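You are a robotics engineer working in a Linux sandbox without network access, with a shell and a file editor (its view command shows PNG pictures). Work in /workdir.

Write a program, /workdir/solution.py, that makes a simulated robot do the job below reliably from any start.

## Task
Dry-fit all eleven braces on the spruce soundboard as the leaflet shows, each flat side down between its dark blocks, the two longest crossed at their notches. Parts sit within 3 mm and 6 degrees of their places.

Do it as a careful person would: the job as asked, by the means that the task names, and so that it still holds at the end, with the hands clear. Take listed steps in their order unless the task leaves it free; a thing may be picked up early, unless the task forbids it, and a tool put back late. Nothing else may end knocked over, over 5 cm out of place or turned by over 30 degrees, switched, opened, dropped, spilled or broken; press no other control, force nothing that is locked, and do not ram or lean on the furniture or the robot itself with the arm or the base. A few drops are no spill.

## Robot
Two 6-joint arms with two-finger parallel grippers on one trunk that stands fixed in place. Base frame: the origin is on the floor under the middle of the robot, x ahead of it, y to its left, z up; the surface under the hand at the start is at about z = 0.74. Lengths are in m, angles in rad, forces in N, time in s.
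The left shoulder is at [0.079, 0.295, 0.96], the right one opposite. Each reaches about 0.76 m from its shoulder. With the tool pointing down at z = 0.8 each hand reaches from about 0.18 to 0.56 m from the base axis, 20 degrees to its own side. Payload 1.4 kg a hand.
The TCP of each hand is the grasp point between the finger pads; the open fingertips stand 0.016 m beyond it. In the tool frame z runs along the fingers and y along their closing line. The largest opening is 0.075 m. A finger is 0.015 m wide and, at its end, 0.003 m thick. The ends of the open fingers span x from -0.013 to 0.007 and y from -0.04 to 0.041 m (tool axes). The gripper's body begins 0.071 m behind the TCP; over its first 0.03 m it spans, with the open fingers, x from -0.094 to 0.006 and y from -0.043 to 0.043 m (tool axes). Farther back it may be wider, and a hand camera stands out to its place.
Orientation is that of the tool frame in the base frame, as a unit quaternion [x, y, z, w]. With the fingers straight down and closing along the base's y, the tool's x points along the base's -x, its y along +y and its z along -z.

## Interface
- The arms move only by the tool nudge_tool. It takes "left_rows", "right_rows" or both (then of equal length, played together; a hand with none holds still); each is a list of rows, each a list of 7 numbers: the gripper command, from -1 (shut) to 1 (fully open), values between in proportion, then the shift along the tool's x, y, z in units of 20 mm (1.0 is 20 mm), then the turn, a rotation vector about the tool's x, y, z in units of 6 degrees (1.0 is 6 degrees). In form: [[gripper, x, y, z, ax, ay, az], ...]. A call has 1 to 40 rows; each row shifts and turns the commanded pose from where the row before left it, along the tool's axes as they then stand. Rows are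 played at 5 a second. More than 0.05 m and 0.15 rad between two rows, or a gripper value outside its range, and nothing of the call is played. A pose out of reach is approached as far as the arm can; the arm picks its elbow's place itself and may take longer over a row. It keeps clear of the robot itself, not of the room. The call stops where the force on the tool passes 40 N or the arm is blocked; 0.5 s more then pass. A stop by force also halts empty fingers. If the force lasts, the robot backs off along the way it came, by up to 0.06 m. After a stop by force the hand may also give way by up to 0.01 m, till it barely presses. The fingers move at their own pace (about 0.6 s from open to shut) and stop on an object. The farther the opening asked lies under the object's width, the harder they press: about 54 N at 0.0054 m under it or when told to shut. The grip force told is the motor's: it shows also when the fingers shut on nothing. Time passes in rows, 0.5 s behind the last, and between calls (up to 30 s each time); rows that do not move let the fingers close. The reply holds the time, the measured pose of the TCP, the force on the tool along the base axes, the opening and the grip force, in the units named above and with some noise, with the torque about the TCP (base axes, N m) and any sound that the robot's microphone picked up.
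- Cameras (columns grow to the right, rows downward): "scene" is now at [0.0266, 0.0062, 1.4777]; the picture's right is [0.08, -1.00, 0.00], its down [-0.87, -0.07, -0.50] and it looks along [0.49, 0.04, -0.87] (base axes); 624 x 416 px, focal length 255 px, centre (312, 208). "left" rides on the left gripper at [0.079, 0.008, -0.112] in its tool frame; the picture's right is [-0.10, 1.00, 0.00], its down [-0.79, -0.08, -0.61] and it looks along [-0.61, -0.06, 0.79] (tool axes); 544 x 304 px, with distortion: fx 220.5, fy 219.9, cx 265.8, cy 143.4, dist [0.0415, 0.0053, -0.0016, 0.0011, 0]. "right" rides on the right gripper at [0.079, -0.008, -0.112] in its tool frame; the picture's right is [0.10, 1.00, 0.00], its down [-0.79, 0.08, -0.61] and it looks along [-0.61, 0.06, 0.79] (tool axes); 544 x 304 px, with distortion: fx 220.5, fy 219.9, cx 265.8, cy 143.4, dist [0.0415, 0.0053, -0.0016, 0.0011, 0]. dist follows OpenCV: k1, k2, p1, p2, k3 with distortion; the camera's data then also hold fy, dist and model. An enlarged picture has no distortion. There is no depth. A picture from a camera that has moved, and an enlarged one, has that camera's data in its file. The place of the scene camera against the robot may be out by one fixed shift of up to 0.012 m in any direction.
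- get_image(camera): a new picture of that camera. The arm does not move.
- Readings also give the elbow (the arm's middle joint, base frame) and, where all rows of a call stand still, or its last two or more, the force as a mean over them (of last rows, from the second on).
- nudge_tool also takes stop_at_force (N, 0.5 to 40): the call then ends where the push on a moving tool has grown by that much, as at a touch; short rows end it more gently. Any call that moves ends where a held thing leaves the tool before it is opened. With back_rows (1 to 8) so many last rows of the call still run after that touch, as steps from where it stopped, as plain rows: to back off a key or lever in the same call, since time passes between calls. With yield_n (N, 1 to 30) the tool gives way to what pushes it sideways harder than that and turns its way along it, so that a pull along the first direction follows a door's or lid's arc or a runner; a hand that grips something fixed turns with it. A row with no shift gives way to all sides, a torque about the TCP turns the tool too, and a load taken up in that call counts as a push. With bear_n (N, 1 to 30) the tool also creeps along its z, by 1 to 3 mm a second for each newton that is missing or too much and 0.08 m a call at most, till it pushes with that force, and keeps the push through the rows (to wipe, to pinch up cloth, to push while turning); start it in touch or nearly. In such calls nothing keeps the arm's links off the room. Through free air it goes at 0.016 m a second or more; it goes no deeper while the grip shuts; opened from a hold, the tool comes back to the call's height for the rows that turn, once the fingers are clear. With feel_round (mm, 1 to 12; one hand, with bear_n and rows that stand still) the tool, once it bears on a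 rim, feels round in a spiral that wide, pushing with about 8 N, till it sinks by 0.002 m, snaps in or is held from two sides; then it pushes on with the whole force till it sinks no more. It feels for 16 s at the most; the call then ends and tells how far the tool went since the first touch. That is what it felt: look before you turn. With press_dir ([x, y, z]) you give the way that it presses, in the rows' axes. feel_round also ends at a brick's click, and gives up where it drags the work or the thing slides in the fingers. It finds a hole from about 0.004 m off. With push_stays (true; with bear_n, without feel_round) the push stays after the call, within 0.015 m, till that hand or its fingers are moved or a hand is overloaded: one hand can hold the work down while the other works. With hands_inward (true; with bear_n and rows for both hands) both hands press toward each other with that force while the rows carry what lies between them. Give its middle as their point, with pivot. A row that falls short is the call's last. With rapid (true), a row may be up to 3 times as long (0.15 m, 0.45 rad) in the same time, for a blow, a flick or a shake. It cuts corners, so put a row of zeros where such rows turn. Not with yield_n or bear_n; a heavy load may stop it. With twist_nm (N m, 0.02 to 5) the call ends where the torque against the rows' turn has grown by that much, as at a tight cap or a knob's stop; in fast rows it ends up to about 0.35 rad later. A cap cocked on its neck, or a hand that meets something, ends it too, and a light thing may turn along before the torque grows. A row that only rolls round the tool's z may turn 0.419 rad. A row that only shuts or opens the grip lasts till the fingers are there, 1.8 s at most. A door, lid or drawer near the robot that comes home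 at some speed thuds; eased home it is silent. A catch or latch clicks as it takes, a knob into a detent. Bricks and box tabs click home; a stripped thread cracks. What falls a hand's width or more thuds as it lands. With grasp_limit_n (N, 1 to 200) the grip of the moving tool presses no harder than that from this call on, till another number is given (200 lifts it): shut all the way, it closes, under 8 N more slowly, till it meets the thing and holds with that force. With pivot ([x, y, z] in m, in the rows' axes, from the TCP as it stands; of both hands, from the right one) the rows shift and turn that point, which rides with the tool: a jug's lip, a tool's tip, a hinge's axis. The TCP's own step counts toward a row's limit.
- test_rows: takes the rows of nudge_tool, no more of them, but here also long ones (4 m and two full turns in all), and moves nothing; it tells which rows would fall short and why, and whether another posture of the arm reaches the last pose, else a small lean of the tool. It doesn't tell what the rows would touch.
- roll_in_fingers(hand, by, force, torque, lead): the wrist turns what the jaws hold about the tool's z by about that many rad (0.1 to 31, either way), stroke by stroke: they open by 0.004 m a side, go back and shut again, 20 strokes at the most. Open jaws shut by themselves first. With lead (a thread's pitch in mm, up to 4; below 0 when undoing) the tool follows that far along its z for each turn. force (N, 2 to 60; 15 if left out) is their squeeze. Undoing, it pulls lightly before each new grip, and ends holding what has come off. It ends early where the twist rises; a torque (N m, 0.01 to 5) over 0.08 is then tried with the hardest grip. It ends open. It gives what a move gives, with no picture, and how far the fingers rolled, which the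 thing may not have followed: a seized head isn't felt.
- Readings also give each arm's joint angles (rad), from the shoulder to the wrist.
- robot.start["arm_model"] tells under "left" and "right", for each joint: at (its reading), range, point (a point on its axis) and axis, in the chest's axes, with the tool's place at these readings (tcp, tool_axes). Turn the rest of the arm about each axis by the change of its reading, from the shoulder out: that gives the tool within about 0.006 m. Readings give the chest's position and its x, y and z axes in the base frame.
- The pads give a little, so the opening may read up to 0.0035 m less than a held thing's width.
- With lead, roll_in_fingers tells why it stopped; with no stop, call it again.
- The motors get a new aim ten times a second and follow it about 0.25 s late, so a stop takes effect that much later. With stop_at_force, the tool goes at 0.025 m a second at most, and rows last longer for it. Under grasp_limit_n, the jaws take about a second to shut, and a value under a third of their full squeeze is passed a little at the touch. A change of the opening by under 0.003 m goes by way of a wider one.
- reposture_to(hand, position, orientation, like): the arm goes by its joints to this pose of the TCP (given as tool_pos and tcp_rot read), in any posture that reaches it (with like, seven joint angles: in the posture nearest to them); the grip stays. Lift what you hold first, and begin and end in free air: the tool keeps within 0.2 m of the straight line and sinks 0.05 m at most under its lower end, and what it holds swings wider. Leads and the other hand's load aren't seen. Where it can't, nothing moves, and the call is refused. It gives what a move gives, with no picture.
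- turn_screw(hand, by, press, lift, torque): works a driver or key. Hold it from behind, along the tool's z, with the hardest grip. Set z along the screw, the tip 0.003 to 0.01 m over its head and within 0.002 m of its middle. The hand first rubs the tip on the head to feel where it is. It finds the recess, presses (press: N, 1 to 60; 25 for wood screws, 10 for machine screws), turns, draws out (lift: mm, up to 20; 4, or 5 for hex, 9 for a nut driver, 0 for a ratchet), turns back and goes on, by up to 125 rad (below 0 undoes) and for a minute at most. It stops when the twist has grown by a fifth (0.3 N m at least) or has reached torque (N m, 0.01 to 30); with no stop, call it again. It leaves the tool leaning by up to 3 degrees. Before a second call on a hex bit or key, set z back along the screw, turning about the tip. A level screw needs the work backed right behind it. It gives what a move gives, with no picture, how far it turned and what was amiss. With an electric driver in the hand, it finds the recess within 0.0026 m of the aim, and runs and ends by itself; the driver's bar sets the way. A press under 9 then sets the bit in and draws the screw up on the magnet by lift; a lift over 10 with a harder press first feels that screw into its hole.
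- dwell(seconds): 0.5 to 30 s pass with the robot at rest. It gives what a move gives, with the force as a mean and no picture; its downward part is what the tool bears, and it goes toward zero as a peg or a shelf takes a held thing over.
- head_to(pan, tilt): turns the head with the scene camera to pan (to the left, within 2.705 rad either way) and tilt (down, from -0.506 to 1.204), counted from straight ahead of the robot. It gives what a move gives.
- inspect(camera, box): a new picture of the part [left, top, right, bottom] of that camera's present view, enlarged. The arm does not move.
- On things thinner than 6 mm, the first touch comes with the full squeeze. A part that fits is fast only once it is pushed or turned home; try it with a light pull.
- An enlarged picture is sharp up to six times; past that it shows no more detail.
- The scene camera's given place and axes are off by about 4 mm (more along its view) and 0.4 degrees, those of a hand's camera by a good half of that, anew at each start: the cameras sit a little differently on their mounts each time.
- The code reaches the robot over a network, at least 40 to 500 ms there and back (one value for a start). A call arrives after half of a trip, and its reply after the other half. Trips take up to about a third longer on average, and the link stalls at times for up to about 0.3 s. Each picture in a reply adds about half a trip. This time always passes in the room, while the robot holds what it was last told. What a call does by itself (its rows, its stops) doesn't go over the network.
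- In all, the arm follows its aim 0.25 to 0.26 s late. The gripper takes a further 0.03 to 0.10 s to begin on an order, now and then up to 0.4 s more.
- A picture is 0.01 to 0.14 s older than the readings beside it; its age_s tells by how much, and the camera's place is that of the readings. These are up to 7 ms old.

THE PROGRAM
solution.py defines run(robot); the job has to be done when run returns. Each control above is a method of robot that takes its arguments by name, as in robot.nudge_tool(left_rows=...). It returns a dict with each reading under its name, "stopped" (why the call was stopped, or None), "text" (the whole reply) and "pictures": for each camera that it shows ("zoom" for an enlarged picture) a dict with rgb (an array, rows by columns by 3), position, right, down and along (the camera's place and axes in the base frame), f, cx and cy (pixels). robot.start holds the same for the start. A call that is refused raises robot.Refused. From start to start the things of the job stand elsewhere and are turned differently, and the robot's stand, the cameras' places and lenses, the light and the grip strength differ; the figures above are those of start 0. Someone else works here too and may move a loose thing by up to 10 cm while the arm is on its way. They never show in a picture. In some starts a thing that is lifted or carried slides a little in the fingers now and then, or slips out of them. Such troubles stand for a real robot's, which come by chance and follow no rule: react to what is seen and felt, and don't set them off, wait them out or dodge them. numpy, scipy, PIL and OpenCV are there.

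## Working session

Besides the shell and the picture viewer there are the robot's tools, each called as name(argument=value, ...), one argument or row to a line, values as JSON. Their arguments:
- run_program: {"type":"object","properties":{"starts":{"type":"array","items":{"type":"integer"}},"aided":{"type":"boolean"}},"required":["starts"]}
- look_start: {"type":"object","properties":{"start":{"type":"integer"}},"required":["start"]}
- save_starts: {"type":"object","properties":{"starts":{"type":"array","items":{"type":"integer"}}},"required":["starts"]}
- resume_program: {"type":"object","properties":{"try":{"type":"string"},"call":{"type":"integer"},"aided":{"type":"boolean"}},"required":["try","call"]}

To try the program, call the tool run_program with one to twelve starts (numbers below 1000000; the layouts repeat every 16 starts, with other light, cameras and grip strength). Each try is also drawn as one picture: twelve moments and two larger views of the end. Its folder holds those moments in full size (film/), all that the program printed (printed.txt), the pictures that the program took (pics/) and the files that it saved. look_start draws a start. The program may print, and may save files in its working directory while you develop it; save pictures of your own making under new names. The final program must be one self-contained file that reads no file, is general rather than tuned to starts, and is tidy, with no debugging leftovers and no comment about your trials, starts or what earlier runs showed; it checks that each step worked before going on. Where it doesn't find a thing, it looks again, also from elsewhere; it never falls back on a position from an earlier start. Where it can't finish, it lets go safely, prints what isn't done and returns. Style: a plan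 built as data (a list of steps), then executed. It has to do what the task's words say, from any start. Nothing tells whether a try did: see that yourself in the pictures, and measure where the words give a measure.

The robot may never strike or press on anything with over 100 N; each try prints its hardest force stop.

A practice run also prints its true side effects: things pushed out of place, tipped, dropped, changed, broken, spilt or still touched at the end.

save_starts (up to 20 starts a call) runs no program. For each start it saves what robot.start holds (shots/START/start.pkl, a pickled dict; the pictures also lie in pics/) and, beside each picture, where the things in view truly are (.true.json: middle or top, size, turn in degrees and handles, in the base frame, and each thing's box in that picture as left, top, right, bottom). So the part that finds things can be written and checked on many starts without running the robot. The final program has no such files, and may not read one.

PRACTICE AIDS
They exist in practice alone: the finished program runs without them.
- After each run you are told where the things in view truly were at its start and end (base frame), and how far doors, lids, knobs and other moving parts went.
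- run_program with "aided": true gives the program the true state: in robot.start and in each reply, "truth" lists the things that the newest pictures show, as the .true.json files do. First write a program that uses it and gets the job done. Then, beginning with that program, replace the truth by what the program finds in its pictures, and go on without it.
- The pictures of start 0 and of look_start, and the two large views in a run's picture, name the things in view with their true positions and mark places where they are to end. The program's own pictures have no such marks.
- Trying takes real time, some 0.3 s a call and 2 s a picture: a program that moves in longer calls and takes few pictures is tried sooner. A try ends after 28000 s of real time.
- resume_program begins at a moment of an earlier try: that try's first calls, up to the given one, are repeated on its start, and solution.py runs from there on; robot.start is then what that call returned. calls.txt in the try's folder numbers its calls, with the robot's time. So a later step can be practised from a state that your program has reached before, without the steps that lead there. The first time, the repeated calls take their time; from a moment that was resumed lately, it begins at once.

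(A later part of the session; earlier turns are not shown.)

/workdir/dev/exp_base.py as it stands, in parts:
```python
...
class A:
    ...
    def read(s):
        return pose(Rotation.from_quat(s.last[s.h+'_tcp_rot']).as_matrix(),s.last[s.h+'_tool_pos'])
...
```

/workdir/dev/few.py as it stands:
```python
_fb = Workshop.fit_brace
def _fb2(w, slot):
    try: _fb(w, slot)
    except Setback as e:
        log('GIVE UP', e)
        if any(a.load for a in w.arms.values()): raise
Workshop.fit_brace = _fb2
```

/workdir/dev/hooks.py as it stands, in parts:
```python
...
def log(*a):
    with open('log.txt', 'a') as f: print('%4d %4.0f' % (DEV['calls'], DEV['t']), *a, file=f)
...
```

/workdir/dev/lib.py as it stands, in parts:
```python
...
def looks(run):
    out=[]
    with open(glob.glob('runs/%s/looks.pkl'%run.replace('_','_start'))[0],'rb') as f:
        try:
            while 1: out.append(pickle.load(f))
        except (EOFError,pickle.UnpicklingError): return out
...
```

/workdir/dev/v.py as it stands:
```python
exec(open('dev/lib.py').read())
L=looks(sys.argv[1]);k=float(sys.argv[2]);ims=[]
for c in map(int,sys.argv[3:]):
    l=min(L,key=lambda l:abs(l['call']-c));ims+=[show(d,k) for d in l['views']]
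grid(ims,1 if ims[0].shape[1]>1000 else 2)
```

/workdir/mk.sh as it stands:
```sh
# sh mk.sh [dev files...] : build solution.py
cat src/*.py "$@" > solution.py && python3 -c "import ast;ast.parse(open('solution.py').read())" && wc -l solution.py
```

run_program(
  starts=[0,3,5,7,12,17],
  aided=true,
)

```text
start 0: the program ran to its end; ended at 329 s after 128 calls; force stops 0; side effects: br cross b is still touched; picture: runs/012_start0/film.png
truly, at the start (base frame, m): long cross brace middle [0.404, 0.364, 0.758], turned -5.0 degrees; thick shoulder bar middle [0.46, 0.407, 0.758], turned -5.0 degrees; short finger brace middle [0.294, 0.422, 0.756], turned -5.0 degrees; short tone bar middle [0.357, 0.528, 0.752], turned 84.0 degrees; long finger brace middle [0.403, 0.461, 0.756], turned -5.0 degrees; long finger brace middle [0.301, 0.47, 0.756], turned -5.0 degrees; short cross brace middle [0.387, -0.232, 0.758], turned -163.0 degrees; long tone bar middle [0.425, -0.423, 0.747], turned 152.0 degrees; short finger brace middle [0.295, -0.287, 0.756], turned 0.0 degrees; medium tone bar middle [0.59, -0.282, 0.753], turned 120.0 degrees; flat neck graft middle [0.312, -0.335, 0.754], turned 0.0 degrees; spruce soundboard middle [0.405, 0.05, 0.752], turned -90.0 degrees; grey brace board middle [0.408, 0.412, 0.747], turned -95.0 degrees; black brace board middle [0.4, -0.287, 0.747], turned -90.0 degrees; bracing leaflet middle [0.697, 0.024, 0.873], turned -91.0 degrees
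truly, at the end (base frame, m): long cross brace middle [0.405, 0.001, 0.768], turned -149.0 degrees; thick shoulder bar middle [0.46, 0.407, 0.758], turned -5.0 degrees; short finger brace middle [0.294, 0.422, 0.756], turned -5.0 degrees; short tone bar middle [0.357, 0.528, 0.752], turned 84.0 degrees; long finger brace middle [0.403, 0.461, 0.756], turned -5.0 degrees; long finger brace middle [0.301, 0.47, 0.756], turned -5.0 degrees; short cross brace middle [0.226, -0.531, 0.817], turned 150.0 degrees; long tone bar middle [0.425, -0.423, 0.747], turned 152.0 degrees; short finger brace middle [0.295, -0.287, 0.756], turned 0.0 degrees; medium tone bar middle [0.59, -0.282, 0.753], turned 120.0 degrees; flat neck graft middle [0.312, -0.335, 0.754], turned 0.0 degrees; black brace board middle [0.4, -0.287, 0.747], turned -90.0 degrees; blue patch lead middle [0.538, -0.7, 0.743]; grey brace board middle [0.408, 0.412, 0.747], turned -95.0 degrees; blue jack plug middle [0.659, -0.677, 0.747], turned 90.0 degrees; blue jack plug middle [0.659, -0.723, 0.747], turned 90.0 degrees
the right arm did not get there: it fell short
the right arm did not get there: it fell short
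end 328.9 real 219 cpu 17

start 3: the program ran to its end; ended at 481 s after 205 calls; force stops 0; side effects: br cross b is still touched; picture: runs/012_start3/film.png
truly, at the start (base frame, m): long cross brace middle [0.546, 0.32, 0.758], turned 1.0 degrees; thick shoulder bar middle [0.664, 0.508, 0.748], turned -168.0 degrees; short finger brace middle [0.453, 0.358, 0.756], turned -118.0 degrees; short tone bar middle [0.406, 0.569, 0.746], turned -135.0 degrees; long finger brace middle [0.534, 0.416, 0.756], turned 1.0 degrees; long finger brace middle [0.432, 0.414, 0.756], turned 1.0 degrees; short cross brace middle [0.55, -0.239, 0.758], turned 0.0 degrees; long tone bar middle [0.55, -0.192, 0.747], turned 0.0 degrees; short finger brace middle [0.445, -0.287, 0.756], turned 0.0 degrees; medium tone bar middle [0.601, -0.432, 0.747], turned 42.0 degrees; flat neck graft middle [0.45, -0.428, 0.744], turned 80.0 degrees; grey brace board middle [0.545, 0.368, 0.747], turned -89.0 degrees; black brace board middle [0.55, -0.287, 0.747], turned -90.0 degrees
truly, at the end (base frame, m): long cross brace middle [0.532, 0.038, 0.766], turned -131.0 degrees; thick shoulder bar middle [0.664, 0.508, 0.748], turned -168.0 degrees; short finger brace middle [0.453, 0.358, 0.756], turned -118.0 degrees; short tone bar middle [0.406, 0.569, 0.746], turned -135.0 degrees; long finger brace middle [0.534, 0.416, 0.756], turned 1.0 degrees; long finger brace middle [0.432, 0.414, 0.756], turned 1.0 degrees; short cross brace middle [0.086, 0.572, 0.92], turned 83.0 degrees; long tone bar middle [0.55, -0.192, 0.747], turned 0.0 degrees; short finger brace middle [0.445, -0.287, 0.756], turned 0.0 degrees; medium tone bar middle [0.601, -0.432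, 0.747], turned 42.0 degrees; flat neck graft middle [0.45, -0.428, 0.744], turned 80.0 degrees
the short cross brace is not down between its blocks
the left arm did not get there: it fell short
the left arm did not get there: it fell short
end 481.2 real 361 cpu 31

start 5: the program ran to its end; ended at 1544 s after 648 calls; force stops 0; side effects: none; picture: runs/012_start5/film.png
truly, at the start (base frame, m): long cross brace middle [0.5, 0.389, 0.758], turned 0.0 degrees; thick shoulder bar middle [0.39, 0.534, 0.748], turned -9.0 degrees; short finger brace middle [0.373, 0.437, 0.756], turned -178.0 degrees; short tone bar middle [0.766, 0.442, 0.746], turned -77.0 degrees; long finger brace middle [0.478, 0.472, 0.756], turned 22.0 degrees; long finger brace middle [0.388, 0.485, 0.756], turned 0.0 degrees; short cross brace middle [0.505, -0.198, 0.758], turned 2.0 degrees; long tone bar middle [0.694, -0.244, 0.755], turned -20.0 degrees; short finger brace middle [0.394, -0.228, 0.756], turned 175.0 degrees; medium tone bar middle [0.434, -0.366, 0.753], turned -66.0 degrees; flat neck graft middle [0.572, -0.334, 0.75], turned 171.0 degrees; grey brace board middle [0.5, 0.437, 0.747], turned -90.0 degrees; black brace board middle [0.507, -0.246, 0.747], turned -88.0 degrees
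truly, at the end (base frame, m): long cross brace middle [0.479, 0.082, 0.768], turned -135.0 degrees; thick shoulder bar middle [0.506, 0.248, 0.768], turned 0.0 degrees; short finger brace middle [0.401, 0.044, 0.766], turned -45.0 degrees; short tone bar middle [0.774, 0.443, 0.743], turned -77.0 degrees; long finger brace middle [0.431, 0.083, 0.766], turned -45.0 degrees; long finger brace middle [0.58, 0.083, 0.766], turned 45.0 degrees; short cross brace middle [0.524, 0.088, 0.768], turned -45.0 degrees; long tone bar middle [0.498, -0.013, 0.767], turned 8.0 degrees; short finger brace middle [0.61, 0.044, 0.766], turned -135.0 degrees; medium tone bar middle [0.525, -0.05, 0.767], turned 8.0 degrees; flat neck graft middle [0.505, 0.288, 0.764], turned 0.0 degrees
the fingers did not get hold of the short tone bar
no clear way for the left arm
no short tone bar is to be seen within reach
no short tone bar is to be seen within reach
the short finger brace is not down between its blocks
end 1540.2 real 1040 cpu 87

start 7: the program ran to its end; ended at 1915 s after 785 calls; force stops 1, the hardest at 40 N; side effects: none; picture: runs/012_start7/film.png
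truly, at the start (base frame, m): long cross brace middle [0.5, 0.342, 0.758], turned 10.0 degrees; thick shoulder bar middle [0.543, 0.399, 0.758], turned 10.0 degrees; short finger brace middle [0.378, 0.37, 0.756], turned 10.0 degrees; short tone bar middle [0.647, 0.491, 0.746], turned -57.0 degrees; long finger brace middle [0.488, 0.415, 0.753], turned 22.0 degrees; long finger brace middle [0.373, 0.418, 0.756], turned 10.0 degrees; short cross brace middle [0.483, -0.225, 0.758], turned -3.0 degrees; long tone bar middle [0.542, -0.276, 0.757], turned -3.0 degrees; short finger brace middle [0.375, -0.268, 0.756], turned -3.0 degrees; medium tone bar middle [0.391, -0.419, 0.747], turned 137.0 degrees; flat neck graft middle [0.556, -0.444, 0.744], turned 63.0 degrees; grey brace board middle [0.492, 0.39, 0.747], turned -80.0 degrees; black brace board middle [0.48, -0.273, 0.747], turned -93.0 degrees
truly, at the end (base frame, m): long cross brace middle [0.478, 0.038, 0.768], turned -135.0 degrees; thick shoulder bar middle [0.505, 0.205, 0.768], turned 0.0 degrees; short finger brace middle [0.4, 0.0, 0.766], turned -45.0 degrees; short tone bar middle [0.523, -0.13, 0.766], turned 8.0 degrees; long finger brace middle [0.429, 0.041, 0.766], turned 134.0 degrees; long finger brace middle [0.58, 0.04, 0.766], turned -135.0 degrees; short cross brace middle [0.523, 0.044, 0.768], turned -45.0 degrees; long tone bar middle [0.495, -0.057, 0.767], turned -172.0 degrees; short finger brace middle [0.608, -0.001, 0.766], turned 45.0 degrees; medium tone bar middle [0.524, -0.094, 0.767], turned -172.0 degrees; flat neck graft middle [0.504, 0.244, 0.764], turned 179.0 degrees
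the right arm did not get there: stopped in row 23 (right hand): the held thing left the tool; the commanded pose is now the measured one
the left arm did not get there: stopped in row 1 (left hand): the force on the tool passed its limit at 40 N (the readings are from after the stop); the commanded pose is now the measured one
the short tone bar is not down between its blocks
the left arm did not get there: stopped in row 2 (left hand): the held thing left the tool; the commanded pose is now the measured one
the short finger brace is not down between its blocks
end 1911.1 real 1373 cpu 120

start 12: the program ran to its end; ended at 1463 s after 627 calls; force stops 0; side effects: none; picture: runs/012_start12/film.png
truly, at the start (base frame, m): long cross brace middle [0.486, 0.238, 0.758], turned 0.0 degrees; thick shoulder bar middle [0.378, 0.201, 0.746], turned 0.0 degrees; short finger brace middle [0.371, 0.285, 0.756], turned 0.0 degrees; short tone bar middle [0.39, 0.395, 0.746], turned -18.0 degrees; long finger brace middle [0.476, 0.334, 0.756], turned 0.0 degrees; long finger brace middle [0.374, 0.333, 0.756], turned 0.0 degrees; short cross brace middle [0.531, -0.358, 0.758], turned -5.0 degrees; long tone bar middle [0.588, -0.412, 0.757], turned -5.0 degrees; short finger brace middle [0.422, -0.396, 0.756], turned -5.0 degrees; medium tone bar middle [0.367, -0.487, 0.743], turned 135.0 degrees; flat neck graft middle [0.399, -0.305, 0.744], turned -179.0 degrees; spruce soundboard middle [0.505, -0.05, 0.752], turned -90.0 degrees; grey brace board middle [0.486, 0.286, 0.747], turned -90.0 degrees; black brace board middle [0.526, -0.406, 0.747], turned -95.0 degrees
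truly, at the end (base frame, m): long cross brace middle [0.479, -0.068, 0.768], turned -135.0 degrees; thick shoulder bar middle [0.506, 0.098, 0.768], turned -180.0 degrees; short finger brace middle [0.401, -0.107, 0.766], turned -45.0 degrees; short tone bar middle [0.525, -0.236, 0.766], turned -172.0 degrees; long finger brace middle [0.58, -0.066, 0.766], turned -135.0 degrees; long finger brace middle [0.431, -0.066, 0.766], turned -45.0 degrees; short cross brace middle [0.524, -0.062, 0.768], turned -45.0 degrees; long tone bar middle [0.498, -0.163, 0.767], turned 8.0 degrees; short finger brace middle [0.61, -0.106, 0.766], turned 45.0 degrees; medium tone bar middle [0.526, -0.2, 0.767], turned -172.0 degrees; flat neck graft middle [0.506, 0.138, 0.764], turned 0.0 degrees
end 1459.9 real 1050 cpu 80

start 17: the program ran to its end; ended at 1238 s after 535 calls; force stops 0; side effects: none; picture: runs/012_start17/film.png
truly, at the start (base frame, m): long cross brace middle [0.456, 0.33, 0.758], turned 4.0 degrees; thick shoulder bar middle [0.504, 0.382, 0.758], turned 4.0 degrees; short finger brace middle [0.338, 0.37, 0.756], turned 4.0 degrees; short tone bar middle [0.479, 0.482, 0.752], turned 151.0 degrees; long finger brace middle [0.439, 0.425, 0.756], turned 4.0 degrees; long finger brace middle [0.333, 0.437, 0.756], turned 72.0 degrees; short cross brace middle [0.439, -0.218, 0.758], turned 0.0 degrees; long tone bar middle [0.435, -0.429, 0.747], turned -29.0 degrees; short finger brace middle [0.394, -0.274, 0.756], turned 76.0 degrees; medium tone bar middle [0.495, -0.317, 0.757], turned -24.0 degrees; flat neck graft middle [0.317, -0.351, 0.753], turned 84.0 degrees; grey brace board middle [0.452, 0.378, 0.747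], turned -86.0 degrees; spruce soundboard middle [0.455, 0.05, 0.752], turned -90.0 degrees; black brace board middle [0.439, -0.266, 0.747], turned -90.0 degrees
truly, at the end (base frame, m): long cross brace middle [0.429, 0.032, 0.768], turned -135.0 degrees; thick shoulder bar middle [0.455, 0.198, 0.768], turned 0.0 degrees; short finger brace middle [0.352, -0.006, 0.766], turned -45.0 degrees; short tone bar middle [0.475, -0.136, 0.766], turned -172.0 degrees; long finger brace middle [0.381, 0.033, 0.766], turned -45.0 degrees; long finger brace middle [0.53, 0.033, 0.766], turned -135.0 degrees; short cross brace middle [0.474, 0.039, 0.768], turned -45.0 degrees; long tone bar middle [0.448, -0.063, 0.767], turned 8.0 degrees; medium tone bar middle [0.476, -0.1, 0.767], turned 8.0 degrees; flat neck graft middle [0.456, 0.238, 0.764], turned 180.0 degrees; grey brace board middle [0.452, 0.378, 0.747], turned -86.0 degrees
the left arm did not get there: it fell short
end 1234.6 real 872 cpu 64
```

```bash
cd /workdir; du -sh runs/012_start7/*; rm -rf runs/012*/pics; cat > dev/lg.sh <<'E'
# sh dev/lg.sh run_start from to
f=runs/$(echo $1 | sed s/_/_start/)/log.txt; awk -v a=${2:-0} -v b=${3:-99999} '($1>=a && $1<=b) || $1!~/^[0-9]+$/' $f | tr -s ' ' | sed 's/\[ /[/g; s/ \]/]/g' | cut -c1-${4:-240}
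E
sh dev/lg.sh 012_0; echo; sh dev/lg.sh 012_3
```

```text
20K	runs/012_start7/calls.txt
3.0M	runs/012_start7/film
1.4M	runs/012_start7/film.png
28K	runs/012_start7/log.txt
34M	runs/012_start7/looks.pkl
135M	runs/012_start7/pics
4.0K	runs/012_start7/printed.txt
100K	runs/012_start7/solution.py
 16 18 survey ........... board [410.9 43.4] missing []
 43 106 calib left 12 [0.4 0.7 0.3 2.6 2.2 0.8]
 70 188 calib right 12 [0.4 0.3 0.3 1.6 1.4 1.]
 70 188 == PICK long cross brace L+0/-0 q0 roll0 c0.0 [409.4 358.8 750.3]
 76 199 examine 236/244 224/234 308/321 0.84 0.78 0.84 moved [0.4 0.2 0.6 0.4 1.1] roll -0 drift [-0.8 -0.5 -0.6] TRUE d[5 -6] z750-766(751-767) t0
 80 217 close: off [0.1 -0.6 -2. -3. 2.7 2.2] gap 7.1 of 8.0 F 31.5
 81 219 == INSERT
 84 225 inhand 52/66 85/85 0.46 0.63 slid [-0.7 0.2 0.5 -0.1 0.] ends [3.1 -4.2 0.7 41.7 42.5] TRUE d[6 -7] z800-817(802-818) t1
 85 230 settle ends [-0.3 1.2 1.2 25.5 25.5] F [-0.2, 1.1, 0.2]
 87 230 inhand 48/67 84/84 0.46 0.64 slid [0.2 -0.2 0.2 -0.1 -0.1] ends [0.2 1.3 1.3 25.5 25.8] TRUE d[6 -7] z784-801(785-802) t1
 88 237 creep ends [-0.4 -0.2 -0.1 0.9 0.7] F [1.2, 0.4, 3.0]
 90 237 inhand 40/66 79/79 0.41 0.61 slid [0.1 0.4 0.1 -0.4 -0.2] ends [0.3 0.2 0.3 0.1 0.7] TRUE d[6 -6] z760-776(760-777) t0
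 97 251 examine 88/89 151/204 276/314 0.64 0.57 0.77 moved [-0.1 0.6 1.4 1.5 1.5] roll 3 drift [0.4 0.2 -0.2] SEAT [-0.1 0.6 1.4 1.5 1.5] TRUE d[5 -6] z760-776(761-778) t0
 107 260 survey X.......... board [0. -0. 0.] missing []
 107 260 == PICK short cross brace R+42/0 q0 roll0 c0.1 [393.3 -238.8 750.3]
 112 276 examine 198/199 179/180 300/302 0.83 0.82 0.87 moved [-0.1 0.7 -0.3 1.4 -0.3] roll -0 drift [-0.6 -0.7 0.] TRUE d[6 -7] z750-766(751-767) t0
 116 295 close: off [-0.5 1. -1.2 -1.7 -3.1 2.6] gap 7.1 of 8.0 F 26.2
 117 297 == INSERT
 120 303 inhand 55/61 8/26 0.51 0.23 slid [0.3 -0. -0.1 -0.1 0.1] ends [-7.3 11.1 0.3 44.1 42.1] TRUE d[6 -5] z760-834(802-819) t12
 121 308 settle ends [-2.4 9.9 6. 24. 20.9] F [0.7, 1.5, 0.4]
 123 308 inhand 50/60 6/24 0.55 0.32 slid [-0.6 -0.6 -0.5 0. -0.] ends [-2.8 10.1 6.2 23.5 20.2] TRUE d[6 -5] z761-801(780-798) t5
 124 316 creep ends [-1.8 9. 5.1 21.4 15.7] F [-1.3, 0.0, 7.6]
 126 316 inhand 49/61 13/24 0.51 0.38 slid [-0.2 -0.1 0.4 0.1 -0.2] ends [-2.5 7.7 4.8 23. 16.7] TRUE d[5 -5] z772-797(777-797) t2
 127 320 SETBACK the right arm did not get there: it fell short
 127 320 creep ends [-0.8 4.9 1.7 21.7 14.8] F [-3.6, -3.9, 6.1]
 128 329 SETBACK the right arm did not get there: it fell short
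 128 329 survey X.......... board [0. 0. 0.] missing []
 128 329 GIVE UP the right arm did not get there: it fell short

 16 12 survey ........... board [562.3 50.4] missing []
 44 91 calib left 12 [0.9 0.3 0.5 1.5 1.3 1.]
 71 167 calib right 12 [0.3 0.4 0.3 1.2 1.2 1.5]
 71 167 == PICK long cross brace L-0/37 q0 roll0 c0.4 [554.9 321.8 750.2]
 76 182 examine 200/208 179/211 309/320 0.74 0.76 0.82 moved [0.7 -0. 0.1 0. 1.] roll -0 drift [0. -0.3 1.] TRUE d[8 2] z750-766(751-767) t0
 80 199 close: off [0.1 0.3 -0.3 -3.3 0.4 0.1] gap 7.0 of 8.0 F 43.1
 81 201 == HANDOVER R-100/37 q0 roll0 c0.0 [541.7 105.6 802.7]
 84 207 inhand 50/74 203/219 0.44 0.74 slid [0.1 0.1 0.6 0.2 -0.2] ends [6.4 -4.4 1.7 1.5 4.] TRUE d[7 1] z803-822(804-822) t7
 89 230 close: off [-0.7 0.1 -2.6 3.4 -1.7 -1.] gap 7.0 of 8.0 F 35.6
 94 244 == INSERT
 97 247 inhand 39/53 228/239 0.41 0.74 slid [-1.9 0.1 0.4 0. 0.2] ends [-5.5 -1. 1.6 33. 26.] TRUE d[7 1] z785-808(786-806) t1
 98 252 settle ends [-2.3 0.8 1. 21.9 17.7] F [0.4, -0.1, 0.7]
 100 252 inhand 43/53 213/229 0.38 0.70 slid [-0. -0. 0. 0. -0.1] ends [-2.3 0.6 1. 22.1 17.7] TRUE d[7 1] z777-797(778-796) t1
 101 258 creep ends [0.4 -2.2 -3.4 0.9 3.] F [0.2, 0.2, 1.2]
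 103 258 inhand 44/47 199/209 0.48 0.82 slid [-0.3 -0.3 0.3 -0.3 0.5] ends [0.3 -0.6 -0.2 0.5 3.] TRUE d[7 0] z760-778(761-779) t0
 110 268 examine 186/193 292/301 262/309 0.80 0.74 0.78 moved [0.4 -0.7 -0.9 -0.1 0.3] roll -2 drift [-0.1 -0.1 -0.] SEAT [0.4 -0.7 -0.9 -0.1 0.3] TRUE d[7 0] z760-776(760-776) t0
 120 278 survey X.......... board [0. -0. 0.] missing []
 120 278 == PICK short cross brace R-42/14 q0 roll0 c0.7 [556.3 -238.8 749.9]
 125 300 examine 269/269 159/161 286/287 0.88 0.83 0.87 moved [0.6 -0.1 -0.3 0.4 1.4] roll -0 drift [-0.4 -0.5 -0.3] TRUE d[6 1] z750-766(751-767) t0
 129 320 close: off [1. 1.2 -0.8 -1.1 3.4 -4.5] gap 7.0 of 8.0 F 35.6
 130 322 == HANDOVER L+127/48 q0 roll0 c0.0 [562.4 -28.3 803.2]
 133 327 inhand 44/66 171/183 0.47 0.76 slid [0. 0.7 0.5 -0.1 -0.3] ends [-1.7 7. 7.1 -10.8 -8.] TRUE d[7 1] z788-809(790-809) t11
 137 346 close: off [1.2 0.6 -1.3 -1.4 2.5 -3.6] gap 7.0 of 8.0 F 35.4
 142 361 == INSERT
 145 363 inhand 8/9 255/271 0.29 0.84 slid [1.8 0.8 0.4 -1. -0.1] ends [2.4 4.6 2.2 30.8 35.3] TRUE d[6 1] z788-810(791-811) t1
 146 367 settle ends [2.6 -0.4 -0.2 21.4 24.] F [0.4, -0.5, 0.5]
 148 367 inhand 8/9 255/272 0.29 0.84 slid [-0.1 -0.1 0.1 0. -0.1] ends [2.3 1.6 1.8 21.5 23.7] TRUE d[7 1] z779-798(781-799) t1
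 149 374 creep ends [-3.6 3.1 1.1 8.5 3.3] F [0.0, -0.9, 1.4]
 151 374 inhand 5/7 264/272 0.30 0.84 slid [-3.2 -1.7 -0. 2.3 -0.1] ends [-6.2 -0.9 -0.9 12.3 4.4] TRUE d[9 0] z763-791(764-786) t2
 152 378 creep ends [-3.7 1.6 -1. 15. 2.9] F [0.3, -0.1, 2.1]
 154 378 inhand 1/2 262/270 0.25 0.85 slid [-0.1 -0.8 0. 0.7 -0.] ends [-4.5 1.7 -0.2 14.7 2.7] TRUE d[10 0] z761-793(763-787) t3
 155 382 creep ends [-1.4 3.4 0.6 14. 1.8] F [0.0, -1.7, -1.1]
 157 382 inhand 0/1 264/271 0.27 0.85 slid [0.1 -0.9 0.1 0.8 -0.] ends [-1.1 1.9 -0.1 15.9 1.9] TRUE d[9 -1] z760-794(762-788) t4
 158 385 creep ends [-1.4 3.6 0.1 15.9 2.1] F [1.3, -2.0, -1.4]
 160 385 inhand 0/1 265/272 0.28 0.85 slid [0.2 -0. 0.1 0.2 -0.] ends [-1. 2.9 -0. 15.7 1.9] TRUE d[9 0] z760-794(762-788) t3
 161 388 creep ends [-0.8 5.1 -0. 15.8 2.2] F [3.5, -0.8, -1.1]
 163 388 inhand 1/1 266/271 0.27 0.86 slid [0.1 0. 0. 0.1 0.] ends [-0.9 5.5 0. 15.7 2.2] TRUE d[9 0] z760-794(762-788) t4
 164 390 creep ends [-0.9 5.1 -0. 15.2 2.1] F [1.5, -1.7, 0.0]
 171 402 examine 239/252 264/280 260/286 0.76 0.75 0.77 moved [1.9 3.7 2.7 5. 4.5] roll 12 drift [-0.2 0.9 1.] SEAT [1.9 3.7 2.7 5. 4.5] TRUE d[6 2] z763-781(764-781) t15
 171 402 SETBACK the short cross brace is not down between its blocks
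 182 414 survey X.......... board [-0. 0. -0.1] missing []
 182 414 == PICK short cross brace L-0/37 q0 roll0 c0.4 [578.6 38.1 764.8]
 188 431 examine 265/280 172/192 216/289 0.84 0.76 0.69 moved [-0. 0.2 -0.1 -0.3 -0.5] roll 3 drift [0. 0.2 0.7] SEAT [0.8 4. 2.5 4.8 4.] TRUE d[7 1] z763-781(763-780) t15
 192 450 close: off [-1.9 1.8 -2.7 -1.2 -6.3 -2.4] gap 7.0 of 8.0 F 23.1
 193 452 == INSERT
 196 454 inhand 58/76 220/253 0.50 0.81 slid [1. 0. 0.4 0. 0.1] ends [4.2 -0.3 1.9 27.1 33.5] TRUE d[7 1] z786-809(787-808) t2
 197 459 settle ends [1.1 0.4 0.8 21.2 23.2] F [0.3, 0.4, -0.4]
 199 459 inhand 51/76 201/239 0.45 0.79 slid [0.1 0.1 -0.1 0. -0.1] ends [1.7 0.2 0.5 21.4 23.1] TRUE d[7 1] z780-799(781-799) t0
 200 466 creep ends [-9.1 1.1 -0.6 17.2 5.9] F [-2.7, 0.3, 2.7]
 202 466 inhand 54/72 203/224 0.48 0.79 slid [0.2 0.3 -0.1 -1.4 1.4] ends [-9.2 0.4 -1.2 17.3 8.2] TRUE d[7 0] z768-792(768-790) t1
 203 470 SETBACK the left arm did not get there: it fell short
 203 470 creep ends [-8.1 -2.1 -4.3 22.5 2.3] F [-0.1, 0.1, 2.4]
 205 481 SETBACK the left arm did not get there: it fell short
 205 481 survey X.......... board [0. 0. 0.] missing []
 205 481 GIVE UP the left arm did not get there: it fell short
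```

```bash
cd /workdir && python3 dev/v.py 012_0 1 112 120; cat > dev/tr.py <<'E'
exec(open('dev/lib.py').read())
for l in looks(sys.argv[1]):
    if int(sys.argv[2])<=l['call']<=int(sys.argv[3]): print(l['call'],l['tag'],[(t['name'][:9],t['centre'],t['yaw'],t['tilt']) for t in l['truth'] if any(k in t['name'] for k in sys.argv[4:])])
E
python3 dev/tr.py 012_0 97 128 cross; sh dev/lg.sh 012_7 0 9999 200 | grep -B7 -A3 "SETBACK" 
```

```text
97 examine [('long cros', [0.38, 0.033, 0.768], -135.0, 0), ('short cro', [0.387, -0.232, 0.758], -163.0, 0)]
107 survey [('long cros', [0.38, 0.033, 0.768], -135.0, 0), ('short cro', [0.387, -0.232, 0.758], -163.0, 0)]
112 examine [('long cros', [0.38, 0.033, 0.768], -135.0, 0), ('short cro', [0.387, -0.232, 0.758], -163.0, 0)]
120 inhand [('long cros', [0.38, 0.033, 0.768], -135.0, 0), ('short cro', [0.425, 0.029, 0.797], -48.0, 12)]
123 inhand [('long cros', [0.38, 0.033, 0.768], -135.0, 0), ('short cro', [0.42, 0.03, 0.781], -47.0, 5)]
126 inhand [('long cros', [0.38, 0.033, 0.768], -135.0, 0), ('short cro', [0.422, 0.032, 0.784], -46.0, 2)]
128 survey [('long cros', [0.405, 0.001, 0.768], -149.0, 90), ('short cro', [0.226, -0.531, 0.817], 150.0, 3)]
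 145 398 examine 186/197 217/270 203/264 0.76 0.67 0.71 moved [-0.5 -0.1 -0.2 0.4 -0.2] roll -0 drift [-0.1 -0.2 -0.] SEAT [-0.5 -0.1 -0.2 0.4 -0.2] TRUE d[-4 3] z760-776(760-776) t0
 156 411 survey XX......... board [0. -0. -0.] missing []
 156 411 == PICK flat neck graft R-3/27 q0 roll0 c0.6 [554.7 -441.5 740.3]
 161 433 examine 115/120 0/128 136/138 0.86 0.00 0.92 moved [-0.1 0.2 0.4 -0. 0.4] roll 1 drift [1.1 -0.2 0.8] TRUE d[-2 3] z740-749(740-750) t0
 165 456 close: off [-2.2 -1.5 -0.8 5.4 1.7 -6.3] gap 14.0 of 15.0 F 22.7
 166 458 == PUT [335. 80. 740.]
 167 463 TEXT nudge_tool stopped in row 23 (right hand): the held thing left the tool; the commanded pose is now the measured one
 167 463 SETBACK the right arm did not get there: stopped in row 23 (right hand): the held thing left the tool; the commanded pose is now the measured one
 177 472 survey XX......... board [-0.9 6.1 -3.7] missing []
 177 472 == PICK flat neck graft R-3/0 q0 roll0 c0.0 [487.9 -215.2 750.4]
 182 492 examine 109/109 140/142 129/135 0.84 0.92 0.90 moved [-0.2 0.7 0.1 0.9 -0.] roll -1 drift [0. -0.1 0.6] TRUE d[-4 3] z750-759(750-760) t0
--
 353 909 creep ends [0.8 -0.3 -0.5 -0.1 0.8] F [1.5, -0.3, 0.7]
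 355 909 inhand 45/46 19/22 0.54 0.48 slid [0. -0.1 -0.2 0. 0.] ends [-0.1 -0.5 -0.6 -0.2 0.2] TRUE d[-4 3] z760-774(760-774) t0
 362 920 examine 88/94 145/148 134/144 0.72 0.84 0.83 moved [-0.2 -0.5 -0.6 -0. 0.2] roll -1 drift [0.5 0.1 0.6] SEAT [-0.2 -0.5 -0.6 -0. 0.2] TRUE d[-4 3] z760-774(760-774) t0
 372 930 survey XXXXXX..... board [-0. 0. 0.] missing []
 372 930 == PICK short tone bar L-19/48 q0 roll24 c2.7 [643.2 496.8 740.]
 377 951 examine 112/112 100/108 92/104 0.91 0.74 0.75 moved [0. -1.2 -1.2 2. 2.2] roll 1 drift [-0.2 1.4 0.4] TRUE d[-5 5] z740-753(742-755) t0
 381 972 TEXT nudge_tool stops so far: 1, the hardest at 40 N | stopped in row 1 (left hand): the force on the tool passed its limit at 40 N (the readings are from after the stop); the commanded pose 
 381 972 SETBACK the left arm did not get there: stopped in row 1 (left hand): the force on the tool passed its limit at 40 N (the readings are from after the stop); the commanded pose is now the meas
 381 972 close: off [-2.9 1.8 -2.8 -1. -0.3 0.9] gap 0.0 of 7.0 F 2.2
 382 981 TEXT nudge_tool stops so far: 1, the hardest at 40 N
 383 982 TEXT nudge_tool stops so far: 1, the hardest at 40 N
--
 418 1061 inhand 29/36 0/0 0.49 0.26 slid [0.2 -0.1 -0.1 0.1 0.] ends [0.9 -0.4 0.2 3.7 5.4] TRUE d[-6 4] z760-778(764-778) t3
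 419 1065 creep ends [3.2 1.6 2.7 3.6 5.4] F [0.2, -0.6, -0.1]
 421 1065 inhand 26/35 0/0 0.50 0.26 slid [-0. 0.1 0.1 0. 0.] ends [0.9 -0.3 0.4 3.6 5.5] TRUE d[-6 4] z760-778(764-778) t3
 422 1069 creep ends [-2.5 -2.1 -1.5 3.1 5.] F [-2.8, 3.0, 1.0]
 424 1069 inhand 28/34 0/0 0.49 0.26 slid [0.9 0. 0. 0.2 0.1] ends [0.9 -0.3 0.7 4.2 5.9] TRUE d[-5 4] z760-778(764-778) t2
 425 1074 creep ends [1.8 0.2 1.3 4.3 6.7] F [1.0, -1.5, 0.9]
 432 1085 examine 0/0 83/114 66/106 0.26 0.69 0.65 moved [2.3 -0.5 -0.7 -0. 2.8] roll -0 drift [-0.2 -0.1 0.2] SEAT [2.3 -0.5 -0.7 -0. 2.8] TRUE d[-3 3] z760-778(760-775) t3
 432 1085 SETBACK the short tone bar is not down between its blocks
 443 1100 survey XXXXXX..... board [0. -0. 0.1] missing []
 443 1100 == PICK short tone bar R+0/14 q0 roll0 c0.1 [521.6 -126.9 761.4]
 448 1118 examine 101/105 114/116 102/112 0.73 0.83 0.76 moved [0.1 0.6 0.8 -0.2 2.3] roll 0 drift [0.6 -0.7 1.1] SEAT [2.3 -0.3 -0. -0.3 5.1] TRUE d[-4 4] z760-778(760-776) t3
--
 526 1309 creep ends [-3.5 -2. -1.8 1.6 0.3] F [-2.8, -1.7, 0.9]
 528 1309 inhand 0/0 0/0 0.25 0.25 slid [0. -0. 0. -0. 0.] ends [-2.6 0.7 0.7 1.1 -0.] TRUE d[-2 6] z760-773(760-773) t1
 535 1321 examine 0/2 40/49 32/38 0.24 0.61 0.67 moved [0.3 0.2 0.7 -0.3 1.3] roll 1 drift [0.8 -0.3 0.9] SEAT [0.3 0.2 0.7 -0.3 1.3] TRUE d[-4 4] z760-772(760-773) t0
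 546 1334 survey XXXXXXXX... board [0. -0. -0.1] missing []
 546 1334 == PICK long finger brace L-19/27 q1 roll0 c0.8 [481.5 424.4 753.1]
 551 1351 examine 68/74 72/74 63/72 0.85 0.89 0.77 moved [-0.3 0.5 0.6 -0.1 0.] roll 0 drift [0.1 0.7 -0.4] TRUE d[-5 4] z750-757(750-757) t90
 555 1369 TEXT nudge_tool stops so far: 1, the hardest at 40 N | stopped in row 2 (left hand): the held thing left the tool; the commanded pose is now the measured one
 555 1369 SETBACK the left arm did not get there: stopped in row 2 (left hand): the held thing left the tool; the commanded pose is now the measured one
 555 1369 close: off [-2.3 -1.6 -1.1 2. -8. 5.8] gap 0.3 of 10.8 F 0.0
 565 1376 survey XXXXXXXX... board [-0. -0. 0.] missing []
 565 1376 == PICK long finger brace L-19/27 q1 roll0 c0.8 [485.6 427.3 753.1]
--
 639 1582 settle ends [-1.7 -0.5 -0.6 26.8 26.8] F [1.4, 1.5, 0.3]
 641 1582 inhand 12/22 5/12 0.35 0.33 slid [0.1 0.2 0.2 0. 0.] ends [-3.7 0.9 0.9 24.7 24.5] TRUE d[1 6] z779-791(785-797) t0
 642 1589 creep ends [10.3 -1.8 -1.7 7. 9.1] F [2.7, 0.4, 1.1]
 644 1589 inhand 2/18 0/0 0.16 0.25 slid [-0. -0. -0. -0. -0.] ends [10. -1.4 -1.3 6.8 9.] TRUE d[4 9] z760-772(767-780) t0
 645 1594 creep ends [-2.6 0.7 1.1 -1.8 -0.6] F [3.3, 1.8, 1.0]
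 647 1594 inhand 0/0 0/0 0.24 0.25 slid [0. -0. -0. 0. -0.] ends [-0.4 -0.8 -0.7 0.1 1.4] TRUE d[-3 3] z760-772(760-773) t0
 654 1606 examine 2/3 27/31 19/28 0.27 0.62 0.54 moved [-2.7 -0.8 -0.4 12. 8.8] roll 180 drift [0.1 0.3 0.4] TRUE d[-5 2] z760-772(758-772) t0
 654 1606 SETBACK the short finger brace is not down between its blocks
 665 1619 survey XXXXXXXXX.. board [-0. -0. -0.] missing []
 665 1619 == PICK short finger brace L+0/0 q0 roll0 c0.0 [373.9 373.4 750.]
 670 1635 examine 59/59 55/60 48/51 0.88 0.86 0.78 moved [-0.7 -0.3 0.1 1. 0.7] roll 0 drift [-0.5 0.2 -0.3] TRUE d[-5 3] z750-762(751-763) t0
```

View /workdir/dev/a.png

```text
The path /workdir/dev/a.png does not exist. Please provide a valid path.
```

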